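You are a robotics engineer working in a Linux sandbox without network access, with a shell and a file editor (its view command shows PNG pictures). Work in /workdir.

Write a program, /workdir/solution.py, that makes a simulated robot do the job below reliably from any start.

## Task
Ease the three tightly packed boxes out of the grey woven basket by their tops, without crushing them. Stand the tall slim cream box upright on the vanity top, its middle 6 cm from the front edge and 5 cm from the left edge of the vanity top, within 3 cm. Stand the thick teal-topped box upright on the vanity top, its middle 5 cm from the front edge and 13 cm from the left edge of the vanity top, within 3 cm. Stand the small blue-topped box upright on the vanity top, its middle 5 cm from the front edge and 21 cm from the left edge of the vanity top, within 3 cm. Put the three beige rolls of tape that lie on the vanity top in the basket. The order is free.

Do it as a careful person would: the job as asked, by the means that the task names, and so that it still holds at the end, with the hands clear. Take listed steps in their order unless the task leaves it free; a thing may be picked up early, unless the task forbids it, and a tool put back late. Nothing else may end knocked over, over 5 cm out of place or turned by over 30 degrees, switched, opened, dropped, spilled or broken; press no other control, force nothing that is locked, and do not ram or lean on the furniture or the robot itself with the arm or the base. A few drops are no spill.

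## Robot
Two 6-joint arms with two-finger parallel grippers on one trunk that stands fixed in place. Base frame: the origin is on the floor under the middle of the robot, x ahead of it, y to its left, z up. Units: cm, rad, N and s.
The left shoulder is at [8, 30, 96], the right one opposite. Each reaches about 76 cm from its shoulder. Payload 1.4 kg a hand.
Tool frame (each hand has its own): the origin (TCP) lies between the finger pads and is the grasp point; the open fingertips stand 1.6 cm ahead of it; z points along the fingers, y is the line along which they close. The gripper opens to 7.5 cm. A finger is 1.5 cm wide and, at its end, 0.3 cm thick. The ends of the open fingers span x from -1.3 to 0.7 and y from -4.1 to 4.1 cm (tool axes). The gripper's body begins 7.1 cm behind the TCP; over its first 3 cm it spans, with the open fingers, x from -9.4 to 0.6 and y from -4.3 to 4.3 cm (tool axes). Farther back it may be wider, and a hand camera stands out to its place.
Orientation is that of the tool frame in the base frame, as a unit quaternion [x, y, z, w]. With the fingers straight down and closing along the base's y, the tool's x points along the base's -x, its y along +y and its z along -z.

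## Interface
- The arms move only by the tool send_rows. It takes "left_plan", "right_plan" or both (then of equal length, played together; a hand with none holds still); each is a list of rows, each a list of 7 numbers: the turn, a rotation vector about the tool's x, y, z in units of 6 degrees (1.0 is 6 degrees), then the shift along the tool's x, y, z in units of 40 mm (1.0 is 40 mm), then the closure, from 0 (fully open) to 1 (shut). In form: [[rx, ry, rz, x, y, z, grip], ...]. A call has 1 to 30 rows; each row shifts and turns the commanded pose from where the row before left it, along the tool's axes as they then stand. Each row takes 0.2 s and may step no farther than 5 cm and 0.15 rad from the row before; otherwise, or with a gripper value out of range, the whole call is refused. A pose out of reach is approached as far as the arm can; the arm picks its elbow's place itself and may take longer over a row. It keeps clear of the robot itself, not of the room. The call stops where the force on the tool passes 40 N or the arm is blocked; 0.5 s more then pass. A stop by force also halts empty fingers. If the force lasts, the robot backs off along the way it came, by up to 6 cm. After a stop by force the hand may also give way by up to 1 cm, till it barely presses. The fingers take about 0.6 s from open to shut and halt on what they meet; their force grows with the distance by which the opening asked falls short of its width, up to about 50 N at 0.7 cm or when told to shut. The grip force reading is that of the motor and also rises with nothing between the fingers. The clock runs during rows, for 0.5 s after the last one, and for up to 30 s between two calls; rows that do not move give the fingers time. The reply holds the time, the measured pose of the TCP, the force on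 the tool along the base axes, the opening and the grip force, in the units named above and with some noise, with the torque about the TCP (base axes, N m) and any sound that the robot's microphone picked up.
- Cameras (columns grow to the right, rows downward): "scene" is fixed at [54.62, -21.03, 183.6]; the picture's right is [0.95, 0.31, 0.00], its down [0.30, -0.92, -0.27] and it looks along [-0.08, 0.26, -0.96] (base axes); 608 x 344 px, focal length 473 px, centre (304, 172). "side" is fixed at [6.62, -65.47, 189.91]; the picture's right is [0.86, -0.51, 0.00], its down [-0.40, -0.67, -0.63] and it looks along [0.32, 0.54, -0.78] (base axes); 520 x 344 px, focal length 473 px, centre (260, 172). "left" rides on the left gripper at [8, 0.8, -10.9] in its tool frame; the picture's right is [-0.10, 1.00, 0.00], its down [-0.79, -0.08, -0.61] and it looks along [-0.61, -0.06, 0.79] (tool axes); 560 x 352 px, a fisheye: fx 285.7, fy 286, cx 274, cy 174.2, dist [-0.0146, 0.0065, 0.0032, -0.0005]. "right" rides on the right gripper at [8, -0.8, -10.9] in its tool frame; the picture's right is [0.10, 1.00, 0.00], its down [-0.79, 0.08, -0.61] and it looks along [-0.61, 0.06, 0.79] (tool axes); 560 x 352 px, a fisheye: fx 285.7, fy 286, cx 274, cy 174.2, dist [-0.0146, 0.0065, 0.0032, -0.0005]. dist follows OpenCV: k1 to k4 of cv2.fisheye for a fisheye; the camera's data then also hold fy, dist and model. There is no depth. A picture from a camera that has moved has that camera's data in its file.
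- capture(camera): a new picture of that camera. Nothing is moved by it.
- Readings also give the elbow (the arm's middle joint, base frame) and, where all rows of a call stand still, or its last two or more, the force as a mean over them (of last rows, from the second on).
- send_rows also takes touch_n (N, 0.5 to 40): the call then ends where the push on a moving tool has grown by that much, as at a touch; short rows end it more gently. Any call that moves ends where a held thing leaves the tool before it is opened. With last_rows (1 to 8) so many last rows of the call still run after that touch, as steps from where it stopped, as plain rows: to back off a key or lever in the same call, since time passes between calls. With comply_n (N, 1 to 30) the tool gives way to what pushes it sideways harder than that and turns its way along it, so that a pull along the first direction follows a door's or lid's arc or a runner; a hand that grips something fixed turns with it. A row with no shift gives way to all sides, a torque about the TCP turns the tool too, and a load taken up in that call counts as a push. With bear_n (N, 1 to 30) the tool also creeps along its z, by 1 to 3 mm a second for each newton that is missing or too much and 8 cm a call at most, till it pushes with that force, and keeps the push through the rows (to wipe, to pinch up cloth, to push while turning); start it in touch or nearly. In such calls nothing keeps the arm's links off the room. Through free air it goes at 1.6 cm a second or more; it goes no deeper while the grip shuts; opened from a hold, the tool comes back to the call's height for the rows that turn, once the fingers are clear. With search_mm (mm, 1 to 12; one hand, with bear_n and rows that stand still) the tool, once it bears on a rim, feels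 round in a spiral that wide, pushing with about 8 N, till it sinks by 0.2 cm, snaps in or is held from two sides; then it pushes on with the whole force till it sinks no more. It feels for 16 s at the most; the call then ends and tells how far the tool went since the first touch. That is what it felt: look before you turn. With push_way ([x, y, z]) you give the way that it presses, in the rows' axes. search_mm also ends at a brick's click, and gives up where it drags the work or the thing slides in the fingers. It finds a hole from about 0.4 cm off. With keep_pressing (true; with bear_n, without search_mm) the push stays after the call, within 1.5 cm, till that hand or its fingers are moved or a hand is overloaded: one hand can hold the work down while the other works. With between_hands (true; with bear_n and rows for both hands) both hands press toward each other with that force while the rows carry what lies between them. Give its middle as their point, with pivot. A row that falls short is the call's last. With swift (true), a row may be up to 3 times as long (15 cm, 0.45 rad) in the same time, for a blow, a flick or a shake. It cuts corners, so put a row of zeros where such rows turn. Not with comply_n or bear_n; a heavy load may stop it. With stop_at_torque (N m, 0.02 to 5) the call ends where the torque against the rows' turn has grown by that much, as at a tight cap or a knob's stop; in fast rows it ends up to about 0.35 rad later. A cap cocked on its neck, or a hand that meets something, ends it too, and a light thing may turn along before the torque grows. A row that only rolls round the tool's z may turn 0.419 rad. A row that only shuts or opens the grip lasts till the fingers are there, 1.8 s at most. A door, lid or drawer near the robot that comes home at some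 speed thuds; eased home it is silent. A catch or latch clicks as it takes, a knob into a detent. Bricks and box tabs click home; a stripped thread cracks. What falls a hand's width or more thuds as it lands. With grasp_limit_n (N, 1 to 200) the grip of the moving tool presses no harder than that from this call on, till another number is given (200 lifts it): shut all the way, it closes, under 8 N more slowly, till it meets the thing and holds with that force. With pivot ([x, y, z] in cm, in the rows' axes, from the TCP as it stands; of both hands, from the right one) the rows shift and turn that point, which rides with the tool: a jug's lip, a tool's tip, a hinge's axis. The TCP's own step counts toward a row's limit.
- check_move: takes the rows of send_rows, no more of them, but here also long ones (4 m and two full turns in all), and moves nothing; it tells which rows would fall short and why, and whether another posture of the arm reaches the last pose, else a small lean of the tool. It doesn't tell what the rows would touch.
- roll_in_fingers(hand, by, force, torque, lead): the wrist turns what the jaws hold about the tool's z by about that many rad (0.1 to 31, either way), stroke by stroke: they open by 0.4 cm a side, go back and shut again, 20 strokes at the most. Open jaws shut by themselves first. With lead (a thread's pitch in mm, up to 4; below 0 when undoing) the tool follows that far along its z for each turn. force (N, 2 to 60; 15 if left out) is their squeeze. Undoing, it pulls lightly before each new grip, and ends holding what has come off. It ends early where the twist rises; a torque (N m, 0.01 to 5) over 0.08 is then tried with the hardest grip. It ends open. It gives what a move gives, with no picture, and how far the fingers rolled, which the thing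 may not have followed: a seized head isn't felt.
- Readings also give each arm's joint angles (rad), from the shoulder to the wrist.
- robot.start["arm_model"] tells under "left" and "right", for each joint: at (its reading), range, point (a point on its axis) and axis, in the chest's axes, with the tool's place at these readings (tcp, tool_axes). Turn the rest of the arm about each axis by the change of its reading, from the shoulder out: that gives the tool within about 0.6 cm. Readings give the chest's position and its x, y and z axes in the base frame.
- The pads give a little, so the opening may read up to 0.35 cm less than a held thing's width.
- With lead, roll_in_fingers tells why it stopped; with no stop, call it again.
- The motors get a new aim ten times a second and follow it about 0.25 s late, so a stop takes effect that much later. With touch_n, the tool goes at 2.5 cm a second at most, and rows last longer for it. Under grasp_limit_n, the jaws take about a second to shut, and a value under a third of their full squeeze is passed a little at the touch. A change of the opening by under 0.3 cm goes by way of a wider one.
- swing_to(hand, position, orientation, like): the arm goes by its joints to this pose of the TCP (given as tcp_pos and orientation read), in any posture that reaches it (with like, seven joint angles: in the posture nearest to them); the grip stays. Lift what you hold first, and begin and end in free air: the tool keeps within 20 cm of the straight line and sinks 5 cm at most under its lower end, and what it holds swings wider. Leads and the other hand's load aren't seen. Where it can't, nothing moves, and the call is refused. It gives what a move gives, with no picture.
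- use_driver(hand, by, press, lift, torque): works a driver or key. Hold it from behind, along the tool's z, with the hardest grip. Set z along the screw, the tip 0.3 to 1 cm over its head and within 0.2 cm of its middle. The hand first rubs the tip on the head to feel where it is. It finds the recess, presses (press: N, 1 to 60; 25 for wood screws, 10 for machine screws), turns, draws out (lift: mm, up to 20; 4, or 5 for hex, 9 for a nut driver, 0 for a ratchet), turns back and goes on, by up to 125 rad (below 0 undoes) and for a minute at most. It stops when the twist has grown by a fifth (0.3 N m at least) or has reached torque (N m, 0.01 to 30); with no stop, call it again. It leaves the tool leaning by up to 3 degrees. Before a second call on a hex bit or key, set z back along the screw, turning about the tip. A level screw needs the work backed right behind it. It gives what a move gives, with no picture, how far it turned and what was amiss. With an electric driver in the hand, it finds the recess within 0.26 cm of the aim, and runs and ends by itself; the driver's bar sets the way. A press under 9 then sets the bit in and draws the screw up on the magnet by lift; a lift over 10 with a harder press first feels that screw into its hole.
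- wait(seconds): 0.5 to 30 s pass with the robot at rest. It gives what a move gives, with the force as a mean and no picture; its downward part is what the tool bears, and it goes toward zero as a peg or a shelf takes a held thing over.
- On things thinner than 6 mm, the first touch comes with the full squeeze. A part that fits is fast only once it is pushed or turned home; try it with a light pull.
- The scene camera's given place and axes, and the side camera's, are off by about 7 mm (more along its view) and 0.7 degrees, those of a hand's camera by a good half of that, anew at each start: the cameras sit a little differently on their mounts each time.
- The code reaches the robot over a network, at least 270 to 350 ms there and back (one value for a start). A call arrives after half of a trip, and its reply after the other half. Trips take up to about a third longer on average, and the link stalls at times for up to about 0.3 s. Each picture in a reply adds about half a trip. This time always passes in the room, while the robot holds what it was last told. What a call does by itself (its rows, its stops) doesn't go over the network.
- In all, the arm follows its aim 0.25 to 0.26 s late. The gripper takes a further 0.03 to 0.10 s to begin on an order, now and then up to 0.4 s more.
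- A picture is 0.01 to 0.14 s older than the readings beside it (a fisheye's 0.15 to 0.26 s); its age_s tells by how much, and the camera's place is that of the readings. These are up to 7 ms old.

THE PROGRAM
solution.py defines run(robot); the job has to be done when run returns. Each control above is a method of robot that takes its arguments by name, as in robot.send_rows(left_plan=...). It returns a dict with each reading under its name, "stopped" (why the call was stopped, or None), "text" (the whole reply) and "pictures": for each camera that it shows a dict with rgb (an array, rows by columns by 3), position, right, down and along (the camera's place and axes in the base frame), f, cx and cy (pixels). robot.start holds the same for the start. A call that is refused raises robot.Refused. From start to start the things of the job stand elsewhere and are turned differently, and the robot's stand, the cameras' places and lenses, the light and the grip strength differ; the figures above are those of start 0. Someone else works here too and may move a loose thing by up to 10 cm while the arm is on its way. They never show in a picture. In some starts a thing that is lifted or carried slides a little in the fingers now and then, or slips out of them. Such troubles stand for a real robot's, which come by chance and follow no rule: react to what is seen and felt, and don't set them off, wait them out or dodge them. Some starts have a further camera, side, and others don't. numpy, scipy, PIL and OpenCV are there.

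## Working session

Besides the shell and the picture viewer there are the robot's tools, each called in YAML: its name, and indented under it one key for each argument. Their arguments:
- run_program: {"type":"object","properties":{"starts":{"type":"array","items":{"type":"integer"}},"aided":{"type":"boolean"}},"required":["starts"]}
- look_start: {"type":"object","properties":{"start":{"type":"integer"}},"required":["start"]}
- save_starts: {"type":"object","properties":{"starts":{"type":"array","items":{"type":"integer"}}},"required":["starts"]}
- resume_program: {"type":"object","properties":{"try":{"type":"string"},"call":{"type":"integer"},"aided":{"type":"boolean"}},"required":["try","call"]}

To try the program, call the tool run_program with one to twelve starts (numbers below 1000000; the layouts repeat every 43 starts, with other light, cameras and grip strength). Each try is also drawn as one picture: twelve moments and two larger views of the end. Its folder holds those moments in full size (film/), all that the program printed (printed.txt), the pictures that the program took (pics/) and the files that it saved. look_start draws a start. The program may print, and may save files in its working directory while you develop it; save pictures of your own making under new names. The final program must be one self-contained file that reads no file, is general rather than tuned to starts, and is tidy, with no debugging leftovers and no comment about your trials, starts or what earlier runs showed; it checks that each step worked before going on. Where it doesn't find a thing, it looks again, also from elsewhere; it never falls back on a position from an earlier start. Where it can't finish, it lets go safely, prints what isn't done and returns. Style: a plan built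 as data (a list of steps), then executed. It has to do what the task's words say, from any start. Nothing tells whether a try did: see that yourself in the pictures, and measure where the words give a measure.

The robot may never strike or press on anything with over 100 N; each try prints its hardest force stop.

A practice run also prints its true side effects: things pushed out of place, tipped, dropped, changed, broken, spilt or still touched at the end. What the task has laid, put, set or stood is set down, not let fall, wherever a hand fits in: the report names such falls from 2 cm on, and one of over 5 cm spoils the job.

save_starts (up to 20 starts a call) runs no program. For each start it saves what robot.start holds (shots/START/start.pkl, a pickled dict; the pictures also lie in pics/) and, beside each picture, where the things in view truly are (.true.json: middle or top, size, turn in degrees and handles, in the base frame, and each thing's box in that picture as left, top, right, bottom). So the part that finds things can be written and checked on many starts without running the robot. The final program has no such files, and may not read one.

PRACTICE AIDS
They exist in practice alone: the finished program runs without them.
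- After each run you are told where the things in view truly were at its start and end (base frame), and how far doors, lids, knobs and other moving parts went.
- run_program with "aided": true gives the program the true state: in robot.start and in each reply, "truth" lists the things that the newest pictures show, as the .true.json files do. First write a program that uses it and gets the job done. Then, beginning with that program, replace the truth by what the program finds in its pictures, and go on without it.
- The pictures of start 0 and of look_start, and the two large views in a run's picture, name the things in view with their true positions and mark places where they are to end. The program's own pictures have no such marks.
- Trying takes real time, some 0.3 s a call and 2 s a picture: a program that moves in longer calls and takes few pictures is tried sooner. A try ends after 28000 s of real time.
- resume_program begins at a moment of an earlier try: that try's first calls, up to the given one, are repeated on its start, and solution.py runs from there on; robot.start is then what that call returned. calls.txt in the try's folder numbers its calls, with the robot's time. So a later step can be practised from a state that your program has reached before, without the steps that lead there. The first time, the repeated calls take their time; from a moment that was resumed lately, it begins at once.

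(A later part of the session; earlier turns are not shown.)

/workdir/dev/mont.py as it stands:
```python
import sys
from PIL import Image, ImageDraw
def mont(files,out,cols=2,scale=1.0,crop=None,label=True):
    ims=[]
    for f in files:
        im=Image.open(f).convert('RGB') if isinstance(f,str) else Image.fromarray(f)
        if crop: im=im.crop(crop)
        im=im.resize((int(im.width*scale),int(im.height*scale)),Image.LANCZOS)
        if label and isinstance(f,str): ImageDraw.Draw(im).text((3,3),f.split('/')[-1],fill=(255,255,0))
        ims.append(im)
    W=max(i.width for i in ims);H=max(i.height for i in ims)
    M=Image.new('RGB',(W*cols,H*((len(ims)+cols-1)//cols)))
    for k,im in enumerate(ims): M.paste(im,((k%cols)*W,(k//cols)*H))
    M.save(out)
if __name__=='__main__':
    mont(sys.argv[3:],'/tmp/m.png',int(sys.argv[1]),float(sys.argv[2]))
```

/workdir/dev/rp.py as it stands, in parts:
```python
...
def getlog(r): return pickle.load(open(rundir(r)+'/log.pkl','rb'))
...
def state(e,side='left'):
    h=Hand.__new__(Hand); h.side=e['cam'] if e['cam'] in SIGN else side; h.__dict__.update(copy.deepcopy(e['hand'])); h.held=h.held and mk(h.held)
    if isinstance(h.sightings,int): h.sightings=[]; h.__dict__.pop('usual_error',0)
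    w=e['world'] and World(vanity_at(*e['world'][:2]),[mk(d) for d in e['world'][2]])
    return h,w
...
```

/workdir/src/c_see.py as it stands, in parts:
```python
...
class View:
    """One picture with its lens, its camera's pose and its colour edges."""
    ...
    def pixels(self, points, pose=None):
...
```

View /workdir/runs/028_start108/film.png

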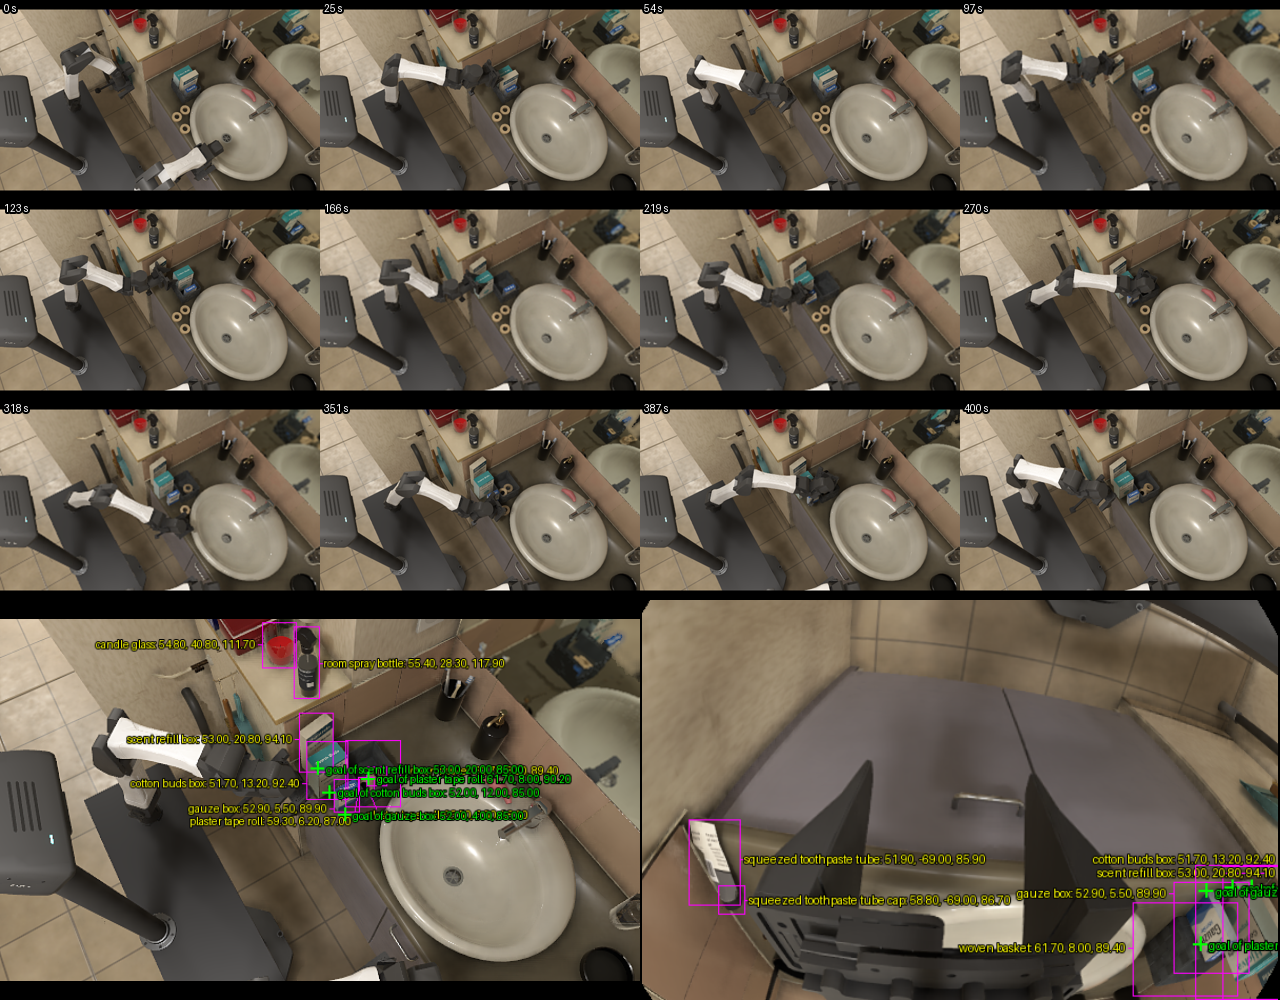

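```bash
cd /workdir && cat src/c_see.py src/d_find.py
```

```text
# ---------------------------------------------------------------- pictures

def sample(image, uv):
    """The image's values at many pixel positions; zero outside it."""
    flat = np.nan_to_num(uv.reshape(-1, 2), nan=-99).clip(-99, 9999).astype(np.float32)
    padded = np.concatenate([flat, np.zeros((-len(flat) % 1024, 2), np.float32)]).reshape(-1, 1024, 2)
    values = cv2.remap(image, padded, None, cv2.INTER_LINEAR, borderMode=cv2.BORDER_CONSTANT)
    return values.reshape(-1, *image.shape[2:])[:len(flat)].reshape(*uv.shape[:-1], *image.shape[2:])


class View:
    """One picture with its lens, its camera's pose and its colour edges."""

    def __init__(self, picture):
        self.rgb = np.asarray(picture["rgb"])
        self.pose = (np.array(picture["position"], float),
                     nearest_rotation([picture["right"], picture["down"], picture["along"]]))
        self.focal = np.array([picture["f"], picture.get("fy", picture["f"])])
        self.centre = np.array([picture["cx"], picture["cy"]])
        self.fisheye = picture.get("dist") if picture.get("model") == "fisheye" else None
        self.free = np.ones(self.rgb.shape[:2], np.float32)   # zero where the hand is in the way
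        image = cv2.GaussianBlur(np.sqrt(self.rgb.astype(np.float32) / 255 + 0.02), (0, 0), 0.9)
        image = np.dstack([image.mean(2), 1.5 * np.diff(image, axis=2)])
        self.gx = cv2.Sobel(image, cv2.CV_32F, 1, 0, scale=1 / 8)
        self.gy = cv2.Sobel(image, cv2.CV_32F, 0, 1, scale=1 / 8)
        xx, yy, xy = (self.gx ** 2).sum(2), (self.gy ** 2).sum(2), (self.gx * self.gy).sum(2)
        self.grain = max(float(np.sqrt(np.percentile(xx + yy, 35))), 0.0012)
        self.lie = cv2.GaussianBlur(np.dstack([xx - yy, 2 * xy]) / (xx + yy + (4 * self.grain) ** 2)[..., None], (0, 0), 0.8)
        red, green, blue = cv2.split(np.log(cv2.GaussianBlur(self.rgb.astype(np.float32), (0, 0), 0.6) + 3))
        tint = np.dstack([green, red - green, blue - green])
        self.tint = tint - np.median(tint[::4, ::4], (0, 1))
        self.likenesses = {}

    def pixels(self, points, pose=None):
        eye, R = pose or self.pose
        v = (points - eye) @ R
        if self.fisheye is None:
            return self.centre + self.focal * v[..., :2] / v[..., 2:]
        r = np.hypot(v[..., 0], v[..., 1]) + 1e-9
        angle = np.arctan2(r, v[..., 2])
        bent = angle * np.polyval([*self.fisheye[::-1], 1], angle ** 2)
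        return self.centre + self.focal * v[..., :2] * (bent / r)[..., None]

    def edges(self, points, directions, pose=None):
        """Where edge points show, and the edge's normal in the picture at each."""
        uv = self.pixels(points, pose)
        d = self.pixels(points + 0.02 * directions, pose) - uv
        d /= np.linalg.norm(d, axis=-1, keepdims=True) + 1e-12
        return uv, np.stack([d[..., 1], -d[..., 0]], -1)

    def match(self, uv, normal):
        """From -1 to 1: how well the picture has edges with these normals at these places."""
        lie = sample(self.lie, uv)
        nx, ny = normal[..., 0], normal[..., 1]
        return (lie[..., 0] * (nx ** 2 - ny ** 2) + lie[..., 1] * 2 * nx * ny) * sample(self.free, uv)

    def nearest_edges(self, uv, normal, reach):
        """How far along its normal each point is from a fitting edge, and how clear that edge is."""
        steps = np.arange(-reach - 1, reach + 1.01, 0.5)
        along = np.c_[-normal[:, 1], normal[:, 0]]
        where = (uv[:, None, None] + steps[:, None, None] * normal[:, None, None]
                 + np.array([-1.5, 0, 1.5])[:, None] * along[:, None, None])
        gx, gy = sample(self.gx, where).mean(2), sample(self.gy, where).mean(2)
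        across, lengthwise = (np.linalg.norm(gx * d[:, None, :1] + gy * d[:, None, 1:], axis=2) for d in (normal, along))
        before, here, after = across[:, :-2], across[:, 1:-1], across[:, 2:]
        clear = np.maximum(here - 1.5 * lengthwise[:, 1:-1] - self.grain, 0)
        clear = clear / (clear + 5 * self.grain) * ((here > before) & (here >= after))
        best = np.argmax(clear * np.exp(-(steps[1:-1] / reach) ** 2), 1)
        before, here, after, clear = (a[np.arange(len(uv)), best] for a in (before, here, after, clear))
        peak = np.clip(0.25 * (before - after) / np.minimum(before - 2 * here + after, -1e-9), -0.25, 0.25)
        return steps[1:-1][best] + peak, clear

    def fit(self, edges_of, x, doubt, reaches, blur=2.0):
        """Adjust the numbers x, zero but for their doubt, till edges_of(x) lie on the picture's edges."""
        doubt, unit = np.array(doubt, float), np.eye(len(x))
        for reach in reaches:
            uv, normal = edges_of(x)
            offset, clear = self.nearest_edges(uv, normal, reach)
            slope = np.stack([((edges_of(x + 0.01 * doubt * e)[0] - uv) * normal).sum(1) * 100 for e in unit], 1)
            step = np.zeros(len(x))
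            for _ in range(5):
                weight = clear / (1 + ((offset - slope @ step) / (0.3 * reach)) ** 2) / blur ** 2
                firmness = slope.T @ (slope * weight[:, None]) + unit
                step = np.linalg.solve(firmness, slope.T @ (weight * offset) - x / doubt)
            x = x + step * doubt
        return x, doubt * np.sqrt(np.diag(np.linalg.inv(firmness)))

    def visible(self, thing, others, spacing=4.0):
        """The thing's edges that this picture can show, in the thing's frame, and their share of its outline."""
        eye = self.pose[0]
        points, directions = outline(thing, eye, spacing * np.linalg.norm(thing.pos - eye) / self.focal[0])
        shown = self.shows(thing.place(points), [t for t in others if t.name != thing.name])
        points, directions = points[shown], directions[shown]
        apart = np.sort(np.unique(np.rint(self.pixels(thing.place(points)) / (0.6 * spacing)), axis=0, return_index=True)[1])
        return points[apart], directions[apart], shown.sum() / max(len(shown), 1)

    def shows(self, points, things):
        eye, R = self.pose
        shown = ((points - eye) @ R[:, 2] > 1) & (sample(self.free, self.pixels(points)) > 0.99)
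        for thing in things:
            shown &= ~hides(thing, eye, points)
        return shown


def seen_half(thing):
    """Half the size that shows; the basket's size counts the bumps of its weave."""
    return thing.half - ([0.2, 0.07, 0.02] if thing.kind == "basket" else 0)


def hides(thing, eye, points):
    """Which points the thing hides from the eye."""
    half = seen_half(thing) - 0.03
    if thing.kind == "vanity" and eye[2] < TOP + 0.8:
        half = half + 0.35 * UP
    slabs = [(-half, half)]
    if thing.kind == "basket":
        slabs = [(-half, np.where(e, BASKET_WALL - half, half)) for e in np.eye(3)]
        slabs += [(np.where(e, half - BASKET_WALL, -half), half) for e in np.eye(3)[:2]]
    origin, rays = thing.local(eye), (points - eye) @ thing.R + 1e-9
    end = 1 - 0.15 / np.linalg.norm(rays, axis=1)
    hidden = np.zeros(len(points), bool)
    for low, high in slabs:
        a, b = (low - origin) / rays, (high - origin) / rays
        near, far = np.minimum(a, b).max(1), np.maximum(a, b).min(1)
        if thing.kind == "roll":
            a, b = (rays[:, :2] ** 2).sum(1), rays[:, :2] @ origin[:2]
            root = np.sqrt(np.maximum(b * b - a * (origin[:2] @ origin[:2] - half[0] ** 2), 0))
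            near, far = np.maximum(near, (-b - root) / a), np.minimum(far, (-b + root) / a)
        hidden |= (near < far) & (near < end) & (far > 0)
    return hidden


def outline(thing, eye, step):
    """Points and directions of the edges that the thing itself does not hide, in its own frame."""
    half, parts = seen_half(thing), []
    if thing.kind == "roll":
        origin = thing.local(eye)
        face = half[2] if origin[2] > 0 else -half[2]
        for radius, z in ((half[0], face), (ROLL_HOLE, face), (half[0], -face)):
            a = np.linspace(0, 2 * np.pi, max(12, int(6.3 * radius / step)), endpoint=False)
            parts.append((np.c_[radius * np.cos(a), radius * np.sin(a), z + 0 * a], np.c_[-np.sin(a), np.cos(a), 0 * a]))
        spread = np.arccos(min(1.0, half[0] / (np.hypot(origin[0], origin[1]) + 1e-9)))
        for a in np.arctan2(origin[1], origin[0]) + np.array([-spread, spread]):
            rim = half[0] * np.array([np.cos(a), np.sin(a)])
            parts.append(segment([*rim, 0.2 - half[2]], [*rim, half[2] - 0.2], step))
    else:
        for axis, u, v in itertools.product(range(3), (-1, 1), (-1, 1)):
            middle, reach = np.roll([0, u, v], axis) * half, np.eye(3)[axis] * (half - 0.15)
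            parts.append(segment(middle - reach, middle + reach, step))
    points, directions = join(parts)
    shown = ~hides(thing, eye, thing.place(points))
    return points[shown], directions[shown]


def lattice(*axes):
    """All combinations of values from -reach to reach, for pairs of reach and step."""
    ranges = [np.arange(-round(reach / step), round(reach / step) + 1) * step for reach, step in axes]
    return np.stack(np.meshgrid(*ranges, indexing="ij"), -1).reshape(-1, len(axes))


def level_lattice(reach, step):
    """Shifts along the vanity top."""
    return lattice((reach, step), (reach, step), (0, 1))


# ---------------------------------------------------------------- the hand's camera

MOUNT = (np.array([8.0, 0.8, -10.91]),
         nearest_rotation([[-0.0982, 0.9952, 0.0], [-0.787, -0.0777, -0.6122], [-0.6092, -0.06, 0.7908]]))
# The left hand's open fingers as that camera has them, in the tool frame: inner and outer edge of each, and a slide.
FINGER_EDGES = [np.array(line) for line in (
    [[-4.07, 3.75, -3.23], [-2.8, 3.75, -1.04], [-1.73, 3.75, 0.7], [-0.74, 3.75, 1.8], [-0.18, 3.75, 1.86]],
    [[0.73, 3.91, 1.01], [0.74, 4.35, -1.41], [0.65, 5.94, -5.0], [0.53, 6.05, -6.95]],
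    [[-4.65, -3.75, -4.44], [-2.93, -3.75, -1.9], [-1.58, -3.75, 0.07], [-0.41, -3.75, 1.36], [0.47, -3.75, 1.39]],
    [[0.74, -4.0, 0.97], [0.81, -4.37, -1.47], [0.89, -5.99, -5.58], [0.82, -6.05, -6.19]],
    [[0.66, 2.48, -6.4], [0.67, 0.44, -6.4]])]


def nudged(pose, change):
    return pose[0] + change[:3], turn(change[3:]) @ pose[1]


def find_mount(view, side):
    """The camera's true pose on the hand, from how it shows the open fingers."""
    usual = mirrored(MOUNT[0], side), mirrored(MOUNT[1].T, side).T * [SIGN[side], 1, 1]
    lines = [mirrored(line, side) for line in FINGER_EDGES]
    points, directions = join([segment(a, b, 0.2) for line in lines for a, b in zip(line, line[1:])])
    shifts = lattice((1.3, 0.1), (1.0, 0.1), (1.4, 0.2))
    normal = view.edges(points[::2], directions[::2], usual)[1]
    scores = view.match(view.pixels(points[::2] - shifts[:, None], usual), normal).mean(1)
    change, _ = view.fit(lambda x: view.edges(points, directions, nudged(usual, x)),
                         np.r_[shifts[scores.argmax()], 0, 0, 0], [0.4] * 3 + [0.005] * 3, (4, 3, 2, 2), blur=1.0)
    return nudged(usual, change)


def mask_hand(view, hand):
    """Leave out of the view the hand itself and the lens's dark corners."""
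    inward = np.array([0, (OPEN - hand.gap) / 2, 0])
    shapes = [np.r_[[[-5.5, 3.75, -5.6]], *FINGER_EDGES[:2], [[-4, 6.05, -7.6], [-7, 4, -9]]] - inward,
              np.r_[[[-5.5, -3.75, -5.6]], *FINGER_EDGES[2:4], [[0.8, -6.05, -7], [-4, -6.05, -7.6], [-7, -4, -9]]] + inward,
              np.array([[0.66, 6, -6.4], [0.66, 0.1, -6.4], [-5, 0.1, -7.5], [-5, 6, -7.5]]) - inward,
              np.array([[-1.4, 4.4, -9.5], [-1.4, 4.4, -7.1], [-1.4, -4.4, -7.1], [-1.4, -4.4, -9.5],
                        [-6, -4.4, -12], [-6, 4.4, -12]])]
    rows, columns = np.indices(view.free.shape)
    hidden = (np.hypot(columns - view.centre[0], rows - view.centre[1]) > 300).astype(np.uint8)
    for shape in shapes:
        rim = np.concatenate([np.linspace(a, b, 6) for a, b in zip(shape, np.roll(shape, -1, 0))])
        cv2.fillPoly(hidden, [np.round(view.pixels(mirrored(rim, hand.side), hand.mount)).astype(np.int32)], 1)
    hidden[[0, -1]] = hidden[:, [0, -1]] = 1
    view.free = 1 - cv2.dilate(hidden, np.ones((9, 9), np.uint8)).astype(np.float32)


def camera_pose(hand, change=np.zeros(6)):
    p, R = nudged(hand.pose, change)
    return p + R @ hand.mount[0], R @ hand.mount[1]


def correct(hand, change):
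    hand.error = np.r_[hand.error[:3] + change[:3], turn_vector(turn(change[3:]) @ turn(hand.error[3:]))]


def room_edges(view, things):
    """All visible edges of these things, in the room's frame."""
    parts = [(thing, *view.visible(thing, things)[:2]) for thing in things]
    return join([(thing.place(points), directions @ thing.R.T) for thing, points, directions in parts])


def first_bearing(hand, view, things):
    """Find the hand's error roughly, while nothing is known of it."""
    points, directions = (part[::2] for part in room_edges(view, things))
    eye, R = view.pose
    best = (-1.0, None)
    for depth, spin in lattice((1.5, 1.5), (0.09, 0.03)):
        spins = turn(lattice((0.15, 0.007), (0.15, 0.007)) @ R[:, :2].T) @ turn(spin * R[:, 2])
        place = eye + depth * R[:, 2]
        normal = view.edges(points, directions, (place, turn(spin * R[:, 2]) @ R))[1]
        scores = view.match(view.pixels((points - place) @ spins + eye), normal).mean(1)
        if scores.max() > best[0]:
            best = (scores.max(), place, spins[scores.argmax()])
    score, place, spin = best
    p = hand.pose[0]
    correct(hand, np.r_[place - p - spin @ (eye - p), turn_vector(spin)])
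    view.pose = camera_pose(hand)
    return score


def edges_in_view(view, things, blockers=()):
    """Each thing that the view should show, with its visible edges."""
    parts = [(thing, *view.visible(thing, [*things, *blockers])[:2]) for thing in things]
    return [part for part in parts if len(part[1]) >= 12]


def align(view, parts, pose_of, change, doubt, target=None):
    """Fit the camera's pose, pose_of(change), and the things' poses to the picture.

    Gives the change, or None if nothing fits, and for each thing how well its edges were found.
    """
    def edges_of(x):
        moved = [(thing.at(thing.pos + [dx, dy, 0], about(2, dyaw) @ thing.R), points, directions)
                 for (thing, points, directions), (dx, dy, dyaw) in zip(parts, x[6:].reshape(-1, 3))]
        return view.edges(*join([(t.place(points), directions @ t.R.T) for t, points, directions in moved]), pose_of(x[:6]))

    x, doubts = [change], [np.repeat(doubt, 3)]
    shifts = level_lattice(1.5, 0.1)
    far = np.linalg.norm(shifts, axis=1)
    for thing, points, directions in parts:
        shift, spread = np.zeros(3), thing.doubt
        if len(points) >= 30 and (thing.name == target or thing.doubt > 0.45):
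            normal = view.edges(thing.place(points), directions @ thing.R.T, pose_of(change))[1]
            scores = view.match(view.pixels(thing.place(points) + shifts[:, None], pose_of(change)), normal).mean(1) - 0.05 * far
            if scores.max() > max(0.3, scores[far < 0.15].max() + 0.05):
< truncated 74 characters > far[scores.argmax()])
        x.append(shift)
        doubts.append([spread, spread, 1e-4 if thing.kind == "roll" else 0.1 * spread])
    x, left = view.fit(edges_of, np.concatenate(x), np.concatenate(doubts), (2.5, 2, 1.5, 1.5) if view.fisheye is None else (6, 4, 3, 2, 2))
    found = np.split(view.match(*edges_of(x)), np.cumsum([len(points) for _, points, _ in parts])[:-1])
    scores = {thing.name: part.sum() / (len(part) + 8) for (thing, _, _), part in zip(parts, found)}
    if np.concatenate(found).mean() < 0.3:
        return None, dict.fromkeys(scores, 0.0)
    for (thing, _, _), (dx, dy, dyaw), spread in zip(parts, x[6:].reshape(-1, 3), left[6:].reshape(-1, 3)):
        if scores[thing.name] > 0.3:
            thing.pos, thing.R = thing.pos + [dx, dy, 0], about(2, dyaw) @ thing.R
            thing.doubt = max(0.15, spread[:2].max())
    return x[:6], scores


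def register(hand, view, things, blockers=(), target=None, doubt=(0.35, 0.012)):
    """Match a picture of the hand's camera to the things; correct the hand's error and their poses."""
    parts = edges_in_view(view, things, [*blockers, hand.load] if hand.held else blockers)
    if not parts:
        return {}
    last, hand.error = hand.error, hand.usual_error(hand.pose)
    points, directions = (a[::2] for a in join([(t.place(points), directions @ t.R.T) for t, points, directions in parts]))
    shifts = lattice((2.0, 0.1), (2.0, 0.1), (1.2, 0.4)) @ view.pose[1].T
    scores = view.match(view.pixels(points - shifts[:, None]), view.edges(points, directions)[1]).sum(1) / (len(points) + 25)
    spread = 0.25 + 0.025 * min([30, *(apart(hand.pose, seen) for seen, _ in hand.sightings)])
    change = last - hand.error
    change[:3] += shifts[np.argmax(scores - 0.02 * (((change[:3] + shifts) / spread) ** 2).sum(1))]
    change, scores = align(view, parts, lambda x: camera_pose(hand, x), change, doubt, target)
    if change is None:
        hand.error = last
    else:
        correct(hand, change)
        hand.sightings.append((hand.pose, hand.error))
    view.pose = camera_pose(hand)
    return scores


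def register_load(hand, view, things):
    """Find how the held thing lies now: it can slide and swivel between the pads. Gives how well that fits."""
    view, down = copy.copy(view), -hand.pose[1][2] * [1, 0, 1]
    view.pose, blockers = hand.mount, [hand.in_tool_frame(thing) for thing in things]

    def moved(x):
        spin = about(1, x[2])
        return hand.held.at(spin @ hand.held.pos + x[0] * down + x[1] * np.cross(down, [0, 1, 0]), spin @ hand.held.R)

    best = (-np.inf, None)
    for slide, swivel in itertools.product(np.arange(0, 4.5, 1.0), np.radians(np.arange(-24, 25, 3))):
        tries = lattice((0.5, 0.08), (1.2, 0.2), (0, 1)) + [slide, 0, swivel]
        thing = moved([slide, 0, swivel])
        points, directions, _ = view.visible(thing, blockers, 6.0)
        if len(points) >= 15:
            uv = view.pixels(thing.place(points) + (tries[:, :1] - slide)[:, None] * down
                             + tries[:, 1:2, None] * np.cross(down, [0, 1, 0]))
            found = view.match(uv, view.edges(thing.place(points), directions @ thing.R.T)[1])
            scores = found.sum(1) / (len(points) + 15) - np.abs(tries) @ [0.01, 0.04, 0.2]
            best = max(best, (scores.max(), tries[scores.argmax()]), key=lambda pair: pair[0])
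    if best[0] < 0.25:
        return 0.0
    points, directions, _ = view.visible(moved(best[1]), blockers)

    def edges_of(x):
        thing = moved(best[1] + x[:3])
        return view.edges(thing.place(points) + [0, x[3], 0], directions @ thing.R.T)

    x, _ = view.fit(edges_of, np.zeros(4), [0.3, 0.3, 0.04, 0.1], (3, 2, 2))
    score = view.match(*edges_of(x)).mean()
    if score > 0.28:
        hand.held = moved(best[1] + x[:3])
    return score


# ---------------------------------------------------------------- the fixed cameras

def mask_arm(view, hand):
    """Leave the forearm and the hand out of a fixed camera's view."""
    p, R = hand.pose
    balls = loaded_balls(hand, hand.gap, hand.held)
    forearm = np.linspace(p - R @ WRIST_TO_TCP, hand.elbow, 12)
    points, radii = np.r_[p + balls[:, :3] @ R.T, forearm], np.r_[balls[:, 3] + 1.2, np.full(12, 6.0)]
    sizes = radii * view.focal[0] / np.linalg.norm(points - view.pose[0], axis=1)
    for (u, v), size in zip(view.pixels(points).clip(-999, 9999), sizes):
        cv2.circle(view.free, (int(u), int(v)), int(size) + 1, 0.0, -1)


def bring_in_line(view, things):
    """Correct a fixed camera's pose so that it shows the things where they are taken to be. Gives the fit."""
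    points, directions = room_edges(view, things)
    if len(points) < 40:
        return 0.0
    shifts = level_lattice(4, 0.2)
    scores = view.match(view.pixels(points - shifts[:, None]), view.edges(points, directions)[1]).mean(1)
    change, _ = view.fit(lambda x: view.edges(points, directions, nudged(view.pose, x)),
                         np.r_[shifts[scores.argmax()], 0, 0, 0], [1.5] * 3 + [0.01] * 3, (3, 2, 2, 1.5), blur=1.0)
    view.pose = nudged(view.pose, change)
    return view.match(*view.edges(points, directions)).mean()


def refine(view, things):
    """Correct the things' poses by a fixed camera's picture."""
    parts = edges_in_view(view, things)
    return align(view, parts, lambda x: nudged(view.pose, x), np.zeros(6), (0.05, 0.0005))[1] if parts else {}

# ---------------------------------------------------------------- finding things

# The colour of a thing's top against the picture's usual colour, and how far it may differ:
# brightness, red and blue, as logarithms.
TINTS = {"cream": ((0.6, -0.06, 0.02), (0.3, 0.09, 0.09)),
         "teal": ((0.2, -0.85, 0.14), (0.4, 0.3, 0.12)),
         "blue": ((-0.1, -0.4, 0.55), (0.5, 0.3, 0.25)),
         "roll": ((0.48, 0.02, -0.1), (0.3, 0.08, 0.08)),
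         "basket": ((-0.8, -0.12, 0.12), (0.6, 0.1, 0.1))}
# What rises across the top's front edge (the doors are bluer) and across its left edge (the sealant is
# lighter, the tiles are redder): the part of the colour, over what distance either way, and by how much.
BEYOND_THE_TOP = ([(2, 0.5, 0.2)], [(0, 0.3, 0.5), (1, 1.5, 0.15)])
FOUND = {"box": 0.33, "basket": 0.27, "roll": 0.45}   # the least evidence for a thing to count as found
GONE = 0.17                                           # and the most for it to count as gone


def model(name):
    """The named thing, standing on the vanity top."""
    kind = "box" if name in BOXES else name.split()[0]
    size = BOXES.get(name, BASKET if kind == "basket" else ROLL)
    return Thing(name, kind, size, [0, 0, TOP + size[2] / 2])


def likeness(view, thing):
    """From 0 to 1: how much each pixel has the colour of the thing's top."""
    key = thing.name.split()[0]
    if key not in view.likenesses:
        colour, spread = TINTS[key]
        view.likenesses[key] = np.exp(-0.5 * (((view.tint - colour) / spread) ** 2).sum(2)).astype(np.float32)
    return view.likenesses[key]


def marks(thing):
    """Points on the thing's top, and points just off it, in its own frame."""
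    x, y, z = thing.half
    a = np.arange(16) * np.pi / 8
    ring = np.c_[np.cos(a), np.sin(a)]
    if thing.kind == "roll":
        on, off = ring * (x + ROLL_HOLE) / 2, np.r_[ring * 0.4 * ROLL_HOLE, ring * (x + 1)]
    else:
        on = lattice((x - 0.5, (x - 0.5) / 3), (y - 0.4, (y - 0.4) / 2))
        off = ring / np.abs(ring).max(1, keepdims=True) * [x + 0.9, y + 0.9]
    return [np.c_[points, np.full(len(points), z)] for points in (on, off)]


def evidence(views, group, others, shifts):
    """How much of the things' edges and colours the pictures show at each shift, and how much they could show."""
    shown, showable = np.zeros(len(shifts)), 0.0
    for view, thing in itertools.product(views, group):
        blockers = [other for other in [*group, *others] if other.name != thing.name]
        points, directions, share = view.visible(thing, blockers, 3.0)
        if len(points) < 8:
            continue
        normal = view.edges(thing.place(points), directions @ thing.R.T)[1]
        score = view.match(view.pixels(thing.place(points) + shifts[:, None]), normal).mean(1)
        top = thing.place(marks(thing)[0])
        top = top[view.shows(top, blockers)]
        if len(top) >= 5 and view.pose[0][2] > thing.top + 5:
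            colour = sample(likeness(view, thing), view.pixels(top + shifts[:, None])).mean(1)
            score = score * np.clip(0.2 + 1.3 * colour, 0, 1)
        elif view.fisheye is None:
            continue
        shown, showable = shown + share * score, showable + share
    return shown, showable


def best_near(views, group, others, reach, step, turns):
    """Shift the things together, and turn them about the first, to where they fit best.

    Gives a figure to compare fits by, the evidence, and the things.
    """
    shifts = level_lattice(reach, step)
    best = (-np.inf, 0.0, group)
    for spin in about(2, np.radians(turns)):
        turned = [thing.at(group[0].pos + spin @ (thing.pos - group[0].pos), spin @ thing.R) for thing in group]
        shown, showable = evidence(views, turned, others, shifts)
        i = shown.argmax()
        if shown[i] - 0.2 * showable > best[0]:
            best = (shown[i] - 0.2 * showable, shown[i] / (showable + 0.1), [t.at(t.pos + shifts[i]) for t in turned])
    return best


def proposals(views, thing, others, centre, reach, count):
    """The poses around the centre at which the pictures have most of the thing's colour and shape."""
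    spots = level_lattice(reach, 0.6) + [*centre[:2], thing.pos[2]]
    for other in others:
        if thing.kind in (other.kind, "roll"):
            inside = box_distance(other.local(spots)[:, :2], other.half[:2] * (0.7 if other.kind == "roll" else 1))
            spots = spots[inside > 0.5 * thing.half[1]]
    spins = about(2, np.radians([0.0] if thing.kind == "roll" else np.arange(-90, 90, 15)))
    scores = np.zeros((len(spins), len(spots)))
    for view in views:
        like = likeness(view, thing) * view.free
        for other in others:
            if other.kind == "box":
                cv2.fillConvexPoly(like, cv2.convexHull(view.pixels(other.place(other.skin())).astype(np.int32)), 0.3)
        for i, spin in enumerate(spins):
            for points, weight in zip(marks(thing), (1.0, -0.7)):
                scores[i] += weight * sample(like, view.pixels(spots[:, None] + points @ spin.T)).mean(1)
    for _ in range(count):
        i, j = np.unravel_index(scores.argmax(), scores.shape)
        yield thing.at(spots[j], spins[i])
        scores[:, np.linalg.norm(spots - spots[j], axis=1) < 2.0] = -9


def seek(views, group, others, centre, reach):
    """Search around the centre for things that go with the first of them. Gives the evidence and the things."""
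    lead, fits = group[0], []
    others = [other for other in others if all(other.name != thing.name for thing in group)]
    for guess in proposals(views, lead, others, centre, reach, 6):
        spin = about(2, (guess.yaw - lead.yaw + np.pi / 2) % np.pi - np.pi / 2)
        moved = [thing.at(guess.pos + spin @ (thing.pos - lead.pos), spin @ thing.R) for thing in group]
        fits.append(best_near(views, moved, others, 1.6, 0.2, [0.0] if lead.kind == "roll" else np.arange(-12, 13, 3.0)))
    return max(fits, key=lambda fit: fit[0])[1:]


def is_gone(views, thing, others):
    """Whether the pictures show that the thing is not where it is taken to be."""
    shifts = level_lattice(2.4, 0.15)
    shown, showable = evidence(views, [thing], others, shifts)
    here = shown[np.linalg.norm(shifts, axis=1) < 0.8].max()
    return showable > 0.4 and here < max(GONE * showable, 0.7 * shown.max())


def packed(order, teal):
    """The basket with the boxes side by side in it in this order, around the teal one. That comes first."""
    widths = np.array([BOXES[name][1] for name in order]) + 0.25
    across = dict(zip(order, np.cumsum(widths) - widths / 2 - widths.sum() / 2), basket=0.0)
    group = [model(name) for name in ("teal", "cream", "blue", "basket")]
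    return [thing.at(teal.pos + teal.R[:, 1] * (across[thing.name] - across["teal"])
                     + (thing.half[2] - teal.half[2] - BASKET_WALL * (thing.kind == "basket")) * UP, teal.R) for thing in group]


def seek_basket(view):
    """Search all that the arm can reach for the packed basket. Gives the evidence and the things."""
    teal = model("teal")
    teal.pos[2] += BASKET_WALL
    guesses = [best_near([view], [guess], [], 1.6, 0.2, np.arange(-12, 13, 4.0))
               for guess in proposals([view], teal, [], np.array([62.0, 0.0]), 42, 3)]
    teal = max(guesses, key=lambda fit: fit[0])[2][0]
    fits = [best_near([view], packed(order, teal), [], 3.0, 0.3, np.arange(-90, 90, 6.0)) for order in itertools.permutations(BOXES)]
    _, score, group = best_near([view], max(fits, key=lambda fit: fit[0])[2], [], 0.6, 0.1, np.arange(-4, 4.1, 1.0))
    return score, group


def vanity_edge(vanity, eye, axis):
    """Points on the outline of the rounded front edge (axis 0) or on the joint with the wall (axis 1)."""
    x, y, z = vanity.half
    if axis == 1:
        return vanity.place(segment([2 - x, y - WALL_JOINT, z], [30 - x, y - WALL_JOINT, z], 0.6)[0])
    centre = np.array([NOSE - x, NOSE - z])
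    to_eye = vanity.local(eye)[::2] - centre
    grazing = np.arctan2(to_eye[1], to_eye[0]) + np.arccos(min(1.0, NOSE / np.linalg.norm(to_eye)))
    nose = centre + NOSE * np.array([np.cos(grazing), np.sin(grazing)])
    return vanity.place(segment([nose[0], y - 50, nose[1]], [nose[0], y - 2, nose[1]], 0.6)[0])


def seek_vanity(views, things):
    """Find the front edge and the joint with the wall by how the colour changes there. Gives the evidence and the top."""
    spots = np.array([thing.pos for thing in things])
    vanity, scores = vanity_at(spots[:, 0].min() - 7, spots[:, 1].max() + 15), [0.0, 0.0]
    for reach, (axis, outward) in itertools.product((11.0, 2.0), enumerate(np.diag([-1.0, 1.0, 0.0])[:2])):
        shifts = np.arange(-reach, reach, 0.1)[:, None] * outward
        shown, showable = 0.0, 15
        for view in views:
            points = vanity_edge(vanity, view.pose[0], axis) + shifts[:, None]
            free = view.shows(points.reshape(-1, 3), things).reshape(len(shifts), -1)
            free &= (view.pose[0] - points) @ outward > 12 if axis == 0 else True
            for channel, width, rise in BEYOND_THE_TOP[axis]:
                inside, beyond = (sample(view.tint, view.pixels(points + way * outward))[..., channel] for way in (-width, width))
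                shown = shown + (np.clip((beyond - inside) / rise, -1, 1) * free).sum(1) / len(BEYOND_THE_TOP[axis])
            showable = showable + free.sum(1)
        best = np.argmax(shown / showable)
        vanity, scores[axis] = vanity.at(vanity.pos + shifts[best]), np.max(shown / showable)
    return min(scores), vanity
```

```bash
cd /workdir && cat src/z_dev.py; cat lg lg2 mk.sh; sed -n 1,60p dev/rp.py
```

```text
# ======== development logging ========
import pickle, copy, time, traceback
NAMES={'scent refill box':'cream','cotton buds box':'teal','gauze box':'blue','woven basket':'basket'}
def dev_things(truth):
    out=[];k=0
    for x in truth:
        n=NAMES.get(x['name'])
        if n=='basket': out.append(Thing(n,'basket',BASKET,x['centre'],np.radians(x['yaw']+90)))
        elif n: out.append(Thing(n,'box',BOXES[n],x['centre'],np.radians(x['yaw'])))
        elif 'tape roll' in x['name']: k+=1; out.append(Thing(f'roll {k}','roll',ROLL,x['centre']))
    return out
LOG=[]; LAST={}; OUT=[]
def say(*a): OUT.append(' '.join(str(x) for x in a))
def fmt(v,n=1): return '['+' '.join(f'{x:.{n}f}' for x in v)+']'
class Spy:
    def __init__(s,r): s.r=r; s.t=0; s.truth=r.start.get('truth'); s.job=None; s.note(r.start)
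    def __getattr__(s,n): return getattr(s.r,n)
    def note(s,d):
        s.t=d.get('time_s',s.t)
        s.q=None
        if 'heard' in d.get('text',''): say('   HEARD',s.t,d['text'][d['text'].index('heard'):][:60].split('\n')[0])
        if d.get('truth') and d.get('pictures'):
            s.truth=d['truth']
            for x in d['truth']:
                n=NAMES.get(x['name'])
                if 'tape roll' in x['name']:
                    rs=[k for k in LAST if k.startswith('r')]; c=np.array(x['centre'])
                    near=[k for k in rs if np.linalg.norm(LAST[k][0]-c)<0.3]
                    if not near: LAST[f'r{len(LAST)}']=(c,0,0); s.t and say('      ~roll',x['centre'],x['tilt'])
                elif n:
                    now=(np.array(x['centre']),x['yaw'],x['tilt'])
                    if n in LAST and (np.linalg.norm(LAST[n][0]-now[0])>.25 or abs(LAST[n][1]-now[1])>2 or abs(LAST[n][2]-now[2])>1): say('      ~'+n,x['centre'],x['yaw'],x['tilt']); LAST[n]=now
                    LAST.setdefault(n,now)
    def send_rows(s,**k):
        d=s.r.send_rows(**k); s.note(d)
        if d['stopped']: say('   STOP',s.t,d['stopped'][:120])
        return d
    def capture(s,camera):
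        d=s.r.capture(camera=camera); s.note(d); j=s.job; h=j.hand
        LOG.append(dict(cam=camera,cams=dict(j.cameras),q=s.q,pic=d['pictures'][camera],truth=d.get('truth'),t=s.t,step=getattr(j,'dev_step',None),
            hand=copy.deepcopy(dict(side=h.side,error=h.error,sightings=h.sightings,mount=h.mount,reading=h.reading,gap=h.gap,elbow=h.elbow,held=h.held and h.held.__dict__)),
            world=j.world and (j.world.front,j.world.left,copy.deepcopy([t.__dict__ for t in j.world.things.values()]))))
        return d
def wrap(cls,name,post=None,pre=None):
    f=getattr(cls,name)
    def g(self,*a,**k):
        pre and pre(self,*a,**k); t=time.process_time()
        try: r=f(self,*a,**k)
        except Trouble as e: say('   TROUBLE in',name,e); raise
        post and post(self,r,time.process_time()-t,*a,**k); return r
    setattr(cls,name,g)
def _init(j,r,t,robot): robot.job=j
wrap(Job,'__init__',_init)
def wrapf(name,post):
    f=globals()[name]
    def g(*a,**k):
        t=time.process_time()
        try: r=f(*a,**k)
        except Trouble as e: say('   TROUBLE in',name,e); raise
        post(r,time.process_time()-t,*a,**k); return r
    globals()[name]=g
JOB=[]
def off(th):
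    j=JOB[0]; c=[x for x in dev_things(j.robot.truth or []) if x.kind==th.kind and (x.kind=='roll' or x.name==th.name)]
    return min((th.pos-x.pos for x in c),key=np.linalg.norm)-getattr(j,'dev_shift',0) if c else None
def _reg(r,t,h,view,things,*a,**k):
    j=JOB[0]; s=''
    for th in things:
        if th.name in r:
            e=off(th); s+=f' {th.name[0]+th.name[-1]}:{r[th.name]:.2f}'+(fmt(e[:2]) if e is not None and np.abs(e[:2]).max()>.45 else '')
    say(f'  look#{len(LOG)-1} t{j.robot.t:.0f} at',fmt(h.pose[0]),'err',fmt(h.error[:3]),fmt(np.degrees(h.error[3:])),s)
wrapf('register',_reg)
def _load(r,t,h,view,*a):
    e=off(h.load); tilt=np.degrees(np.arctan2(h.load.R[0,2],h.load.R[2,2]))
    say(f'    load {r:.2f} depth {h.load.top-(h.pose[0]+h.pose[1]@TIP)[2]:.1f} tilt {tilt:.0f}','' if e is None else 'off'+fmt(e),f'{t:.1f}s')
wrapf('register_load',_load)
def _surv(j,r,t):
    tr=j.robot.start.get('truth')
    if tr:
        j.robot.truth=tr; j.dev_shift=off(j.world['basket']); v=[x for x in tr if 'vanity' in x['name']][0]['top']
        say('  survey shift',fmt(j.dev_shift),'F,L off',fmt(np.array([j.world.front-v[0]+14,j.world.left-v[1]-11.5])-j.dev_shift[:2]),list(j.cameras),list(j.missing),f'{t:.0f}s')
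wrap(Job,'survey',_surv,lambda j:JOB.append(j))
def _step(n):
    def f(j,*a,**k): j.dev_step=(n,*a[:1]); say('==',n,*a[:1],f't{j.robot.t:.0f}')
    return f
for _n in ('stand_box','stow_roll','recover','overview','put_down','use'): wrap(Job,_n,pre=_step(_n))
wrapf('plan_box',lambda r,t,*a:say('  plan_box',r,f'{t:.1f}s'))
wrapf('plan_roll',lambda r,t,h,w,roll,tr:say('  plan_roll',h.side,roll.name,fmt(roll.pos),round(float(r[0]),2),r[1]))
wrapf('plan_drop',lambda r,t,h,w,hd,e:say('  plan_drop',h.side,fmt(r[0][0]-w['basket'].pos*[1,1,0]),'az %.0f tilt %.0f'%(np.degrees(np.arctan2(r[0][1][1,2],r[0][1][0,2])),np.degrees(np.arccos(-r[0][1][2,2])))))
wrapf('is_gone',lambda r,t,views,th,o:r and say('    GONE',th.name,f'#{len(LOG)-1}',len(views)))
wrapf('seek',lambda r,t,views,g,*a:(r[0]>.3 or g[0].kind!='roll') and say('    seek',g[0].name,f'{r[0]:.2f}',fmt(r[1][0].pos),f'{np.degrees(r[1][0].yaw):.0f}'))
for _n in ('seek_basket','seek_vanity'): wrapf(_n,lambda r,t,*a,n=_n:say('   ',n,f"{r[0]:.2f}"))
wrapf('find_mount',lambda r,t,v,side:say('    find_mount',side,fmt(r[0],2)))
wrapf('route',lambda r,t,h,w,g:t>1.5 and say('    route slow',f'{t:.1f}s',len(r)))
for _n in ('first_bearing','bring_in_line'): wrapf(_n,lambda r,t,*a,n=_n:say('   ',n,f"{r:.2f}"))
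wrap(Job,'take',lambda j,r,t,*a,**k:say('  take',a[0],'gap',j.hand.gap))
def _refine(r,t,view,things):
    s=''
    for th in things:
        if th.name in r:
            e=off(th); s+=f' {th.name[0]+th.name[-1]}:{r[th.name]:.2f}'+(fmt(e[:2]) if e is not None and np.abs(e[:2]).max()>.45 else '')
    say(f'  look#{len(LOG)-1} fixed',s)
wrapf('refine',_refine)
MOVES=[]
def _pre(h,*a,**k): h.dev_q0=inverse(h.side,*stack([h.reading]))[0][0]
def _move(h,r,t,*a,**k):
    MOVES.append(dict(side=h.side,q0=h.dev_q0,goal=h.joints(*stack([a[-1]]))[0][0],cmd=inverse(h.side,*stack([h.command]))[0][0],end=inverse(h.side,*stack([h.reading]))[0][0],held=h.held and h.held.name,k=k,left=r,n=len(a),sag=h.sag))
    if np.linalg.norm(r)>1.2 or DEV_ALL: say('    move',fmt(a[-1][0]),'left',fmt(r,2),'gap',h.gap,k)
DEV_ALL=False
wrap(Hand,'move',_move,_pre)
_run=run
def run(robot):
    spy=Spy(robot)
    try: _run(spy)
    except Exception: say(traceback.format_exc()); print(traceback.format_exc()[-900:])
    finally:
        say('end t',spy.t); pickle.dump(MOVES,open('moves.pkl','wb')); pickle.dump(LOG,open('log.pkl','wb')); open('log.txt','w').write('\n'.join(OUT)+'\n')
#!/bin/sh
# brief log: only troubles and notable lines
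for r in "$@"; do d=$(ls -d /workdir/runs/*$r | tail -1); echo "#### $d"; grep -v -E "^  look|plan_roll|plan_drop|^    load 0\.[4-9].*tilt -?[0-3] |^    (find_mount|first_bearing|bring_in_line|seek_)" $d/log.txt | cut -c1-150; done
#!/bin/sh
# very brief log: only troubles
for d in /workdir/runs/$1_start*; do echo "## $d $(grep survey $d/log.txt | cut -c3-70) $(tail -1 $d/log.txt)"; grep -E "TROUBLE|STOP|GONE|Traceback|Error|recover|^    seek [^r]" $d/log.txt | cut -c1-150 | head -${2:-14}; done
#!/bin/sh
cd /workdir/src; if [ "$1" = final ]; then cat a_*.py b_*.py c_*.py d_*.py e_*.py > ../solution.py; else cat a_*.py b_*.py c_*.py d_*.py e_*.py z_dev.py > ../solution.py; fi; python -c "
import ast;ast.parse(open('/workdir/solution.py').read())"
import sys,glob,os; sys.path[:0]=['/workdir','/workdir/dev']
from solution import *
import solution as S
from mont import mont
S.JOB.append(type('J',(),dict(robot=type('R',(),dict(truth=[],t=0))))())
np.set_printoptions(precision=2,suppress=True,linewidth=170)
def rundir(r): return sorted(glob.glob(f'/workdir/runs/*{r}'))[-1]
def getlog(r): return pickle.load(open(rundir(r)+'/log.pkl','rb'))
def mk(d):
    t=Thing.__new__(Thing); t.__dict__.update(copy.deepcopy(d)); return t
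def state(e,side='left'):
    h=Hand.__new__(Hand); h.side=e['cam'] if e['cam'] in SIGN else side; h.__dict__.update(copy.deepcopy(e['hand'])); h.held=h.held and mk(h.held)
    if isinstance(h.sightings,int): h.sightings=[]; h.__dict__.pop('usual_error',0)
    w=e['world'] and World(vanity_at(*e['world'][:2]),[mk(d) for d in e['world'][2]])
    return h,w
def overlay(v,things,sc=2,flip=True,extra=None):
    im=cv2.resize(v.rgb,None,fx=sc,fy=sc,interpolation=cv2.INTER_CUBIC); im=(255*(im/255.)**.75).astype(np.uint8)
    for t in things:
        P,T=v.visible(t,things)[:2]
        if len(P):
            uv,n=v.edges(t.place(P),T@t.R.T); m=v.match(uv,n)
            for (u,w),x in zip(uv,m): cv2.circle(im,(int((u+.5)*sc),int((w+.5)*sc)),1 if sc>1 else 0,(0,255,0) if x>.3 else (255,0,0),-1)
    return np.ascontiguousarray(im[::-1,::-1]) if flip else im
def after(Lg,k,sc=1.5):
    e=Lg[k]; h,w=state(e); v=View(e['pic'])
    if e['cam'] not in SIGN:
        v.pose=e.get('cams',{}).get(e['cam']) or v.pose
        if hasattr(h,'elbow'): mask_arm(v,h)
        return overlay(v,[*w] if w else [],sc,False)
    mask_hand(v,h); h.held and register_load(h,v,w); v.pose=camera_pose(h); r=register(h,v,[*w],[w.vanity]); return overlay(v,list(w.things.values())+([h.load] if h.held else []),sc)
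if __name__=='__main__':
    Lg=getlog(sys.argv[1]); ks=[int(a) for a in sys.argv[2:]]
    mont([after(Lg,k,1.5 if len(ks)<=4 else 1) for k in ks],'/tmp/m.png',2 if len(ks)<=4 else 3)
import json
def shot(s):
    d=pickle.load(open(f'/workdir/shots/{s}/start.pkl','rb'))
    t=json.load(open(f'/workdir/shots/{s}/pics/000_scene.true.json'))['things']
    v=[x for x in t if 'vanity' in x['name']][0]['top']
    return d,t,v[0]-14,v[1]+11.5
def truecam(v,things):
    P,T=room_edges(v,things); n=v.edges(P,T)[1]; g=np.c_[lattice((4,.2),(4,.2)),np.zeros(41*41)]
    x=np.r_[g[v.match(v.pixels(P-g[:,None]),n).mean(1).argmax()],0,0,0]
    x,_=v.fit(lambda x:v.edges(P,T,nudged(v.pose,x)),x,[1,1,1.5,.012,.012,.012],(3,2,2,1.5),1.0); v.pose=nudged(v.pose,x); return x
```

```bash
cd /workdir && head -c 1500 runs/028_start108/calls.txt; echo; grep -c . runs/028_start108/calls.txt; ls runs/028_start108; grep -n "sound\|thud" -r runs/028_start108/*.txt | head
```

```text
1 2.3 s send_rows
2 4.4 s send_rows
3 4.7 s capture
4 12.1 s send_rows
5 13.3 s send_rows
6 13.7 s capture
7 15.9 s capture
8 16.4 s capture
9 17.7 s capture
10 23.2 s send_rows
11 24.6 s send_rows
12 24.9 s capture
13 25.6 s capture
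14 27.2 s send_rows
15 27.5 s capture
16 29.9 s send_rows
17 30.2 s capture
18 32.3 s send_rows
19 33.3 s send_rows
20 33.7 s capture
21 36.9 s send_rows
22 38.1 s send_rows
23 40.8 s send_rows
24 42.1 s send_rows
25 44.1 s send_rows
26 44.4 s capture
27 45.0 s capture
28 50.4 s send_rows
29 52.2 s send_rows
30 52.6 s capture
31 53.6 s capture
32 54.1 s capture
33 55.1 s capture
34 61.1 s send_rows
35 64.7 s send_rows
36 65.0 s capture
37 65.7 s capture
38 68.4 s send_rows
39 68.7 s capture
40 71.3 s send_rows
41 72.4 s send_rows
42 73.5 s send_rows
43 73.8 s capture
44 76.8 s send_rows
45 78.0 s send_rows
46 80.3 s send_rows
47 80.6 s capture
48 83.3 s send_rows
49 83.7 s capture
50 86.0 s send_rows
51 86.3 s capture
52 90.0 s send_rows
53 90.3 s capture
54 96.8 s send_rows
55 97.1 s capture
56 98.1 s capture
57 100.7 s send_rows
58 101.0 s capture
59 103.1 s send_rows
60 104.1 s send_rows
61 105.5 s send_rows
62 106.9 s send_rows
63 108.0 s send_rows
64 108.3 s capture
65 110.6 s send_rows
66 112.7 s send_rows
67 113.0 s capture
68 113.9 s capture
69 121.1 s send_rows
70 122.5 s send_rows
71 122.8 s capture
72 123.5 s capture
73 126.2 s send_rows
74 126.6 s capture
75 128.8 s send_rows
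76 129.9 s send_rows
77 130.9 s send_rows
78 132.0 s send_r
241
calls.txt
film
film.png
log.pkl
log.txt
moves.pkl
pics
printed.txt
solution.py
```

```bash
cd /workdir && for d in runs/028_*; do echo "## $d"; grep -E "plan_drop|HEARD|== stow|take roll|== use" $d/log.txt | awk '/plan_drop/{last=$0; next} {if(last!="" && $0 ~ /stow|HEARD/){print last}; last=""; if ($0 ~ /HEARD/) print} END{print last}'; done
```

```text
## runs/028_start101
  plan_drop right [-2.7 -2.3 95.0] az 25 tilt 66
  plan_drop right [-0.0 -2.2 95.0] az 25 tilt 74
  plan_drop right [-2.0 -1.9 95.0] az 30 tilt 70
## runs/028_start104
  plan_drop left [-2.5 -2.8 95.3] az 25 tilt 66
  plan_drop left [-1.0 -2.4 95.0] az 30 tilt 74
  plan_drop left [0.5 -3.0 95.2] az 25 tilt 78
## runs/028_start108
  plan_drop left [0.9 -1.0 94.0] az 25 tilt 66
  plan_drop left [-2.3 -2.0 94.7] az 20 tilt 58
  plan_drop left [0.8 -1.7 94.4] az 25 tilt 66
## runs/028_start110
  plan_drop right [-0.3 -1.5 93.9] az 45 tilt 58
  plan_drop right [0.5 -1.0 93.7] az 50 tilt 62
  plan_drop right [0.7 -0.4 93.4] az 45 tilt 62
## runs/028_start121
  plan_drop right [0.5 -1.0 93.5] az 50 tilt 58
  plan_drop right [-0.3 -1.6 93.7] az 50 tilt 54
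  plan_drop right [0.3 -0.7 93.9] az 50 tilt 66
## runs/028_start97
  plan_drop left [-0.4 -1.4 93.7] az 25 tilt 54
  plan_drop left [1.1 -0.4 93.4] az 30 tilt 62
  plan_drop left [0.9 -0.5 93.4] az 30 tilt 62
```

```bash
cd /workdir && cat > /tmp/t30.py <<'E'
import sys; sys.path.insert(0,'/workdir/dev')
from rp import *
ims=[]
for r in ['028_start108','028_start101','028_start104','028_start110','028_start97','028_start121']:
    Lg=getlog(r)
    # scene pictures: first scene picture of each stow step 2,3 (before approach) and last
    ks=[k for k,e in enumerate(Lg) if e['cam']=='scene' and e['step'] and e['step'][0] in('stow_roll','use','overview') and e['world']]
    ks=[k for k in ks if Lg[k]['t']>200]
    sel=ks[::max(1,len(ks)//7)][:7]+[ks[-1]]
    for k in (sel+[ks[-1]]*8)[:8]:
        e=Lg[k]; h,w=state(e); v=View(e['pic']); v.pose=e['cams']['scene']
        u,x=v.pixels(w['basket'].pos).astype(int)
        c=v.rgb[max(0,x-45):x+45,u-45:u+45]; c=cv2.resize(c,(180,180),interpolation=cv2.INTER_CUBIC)
        ims.append((255*(c/255.)**.75).astype(np.uint8))
mont(ims,'/tmp/m.png',8)
E
python /tmp/t30.py
```

```text
(no output)
```

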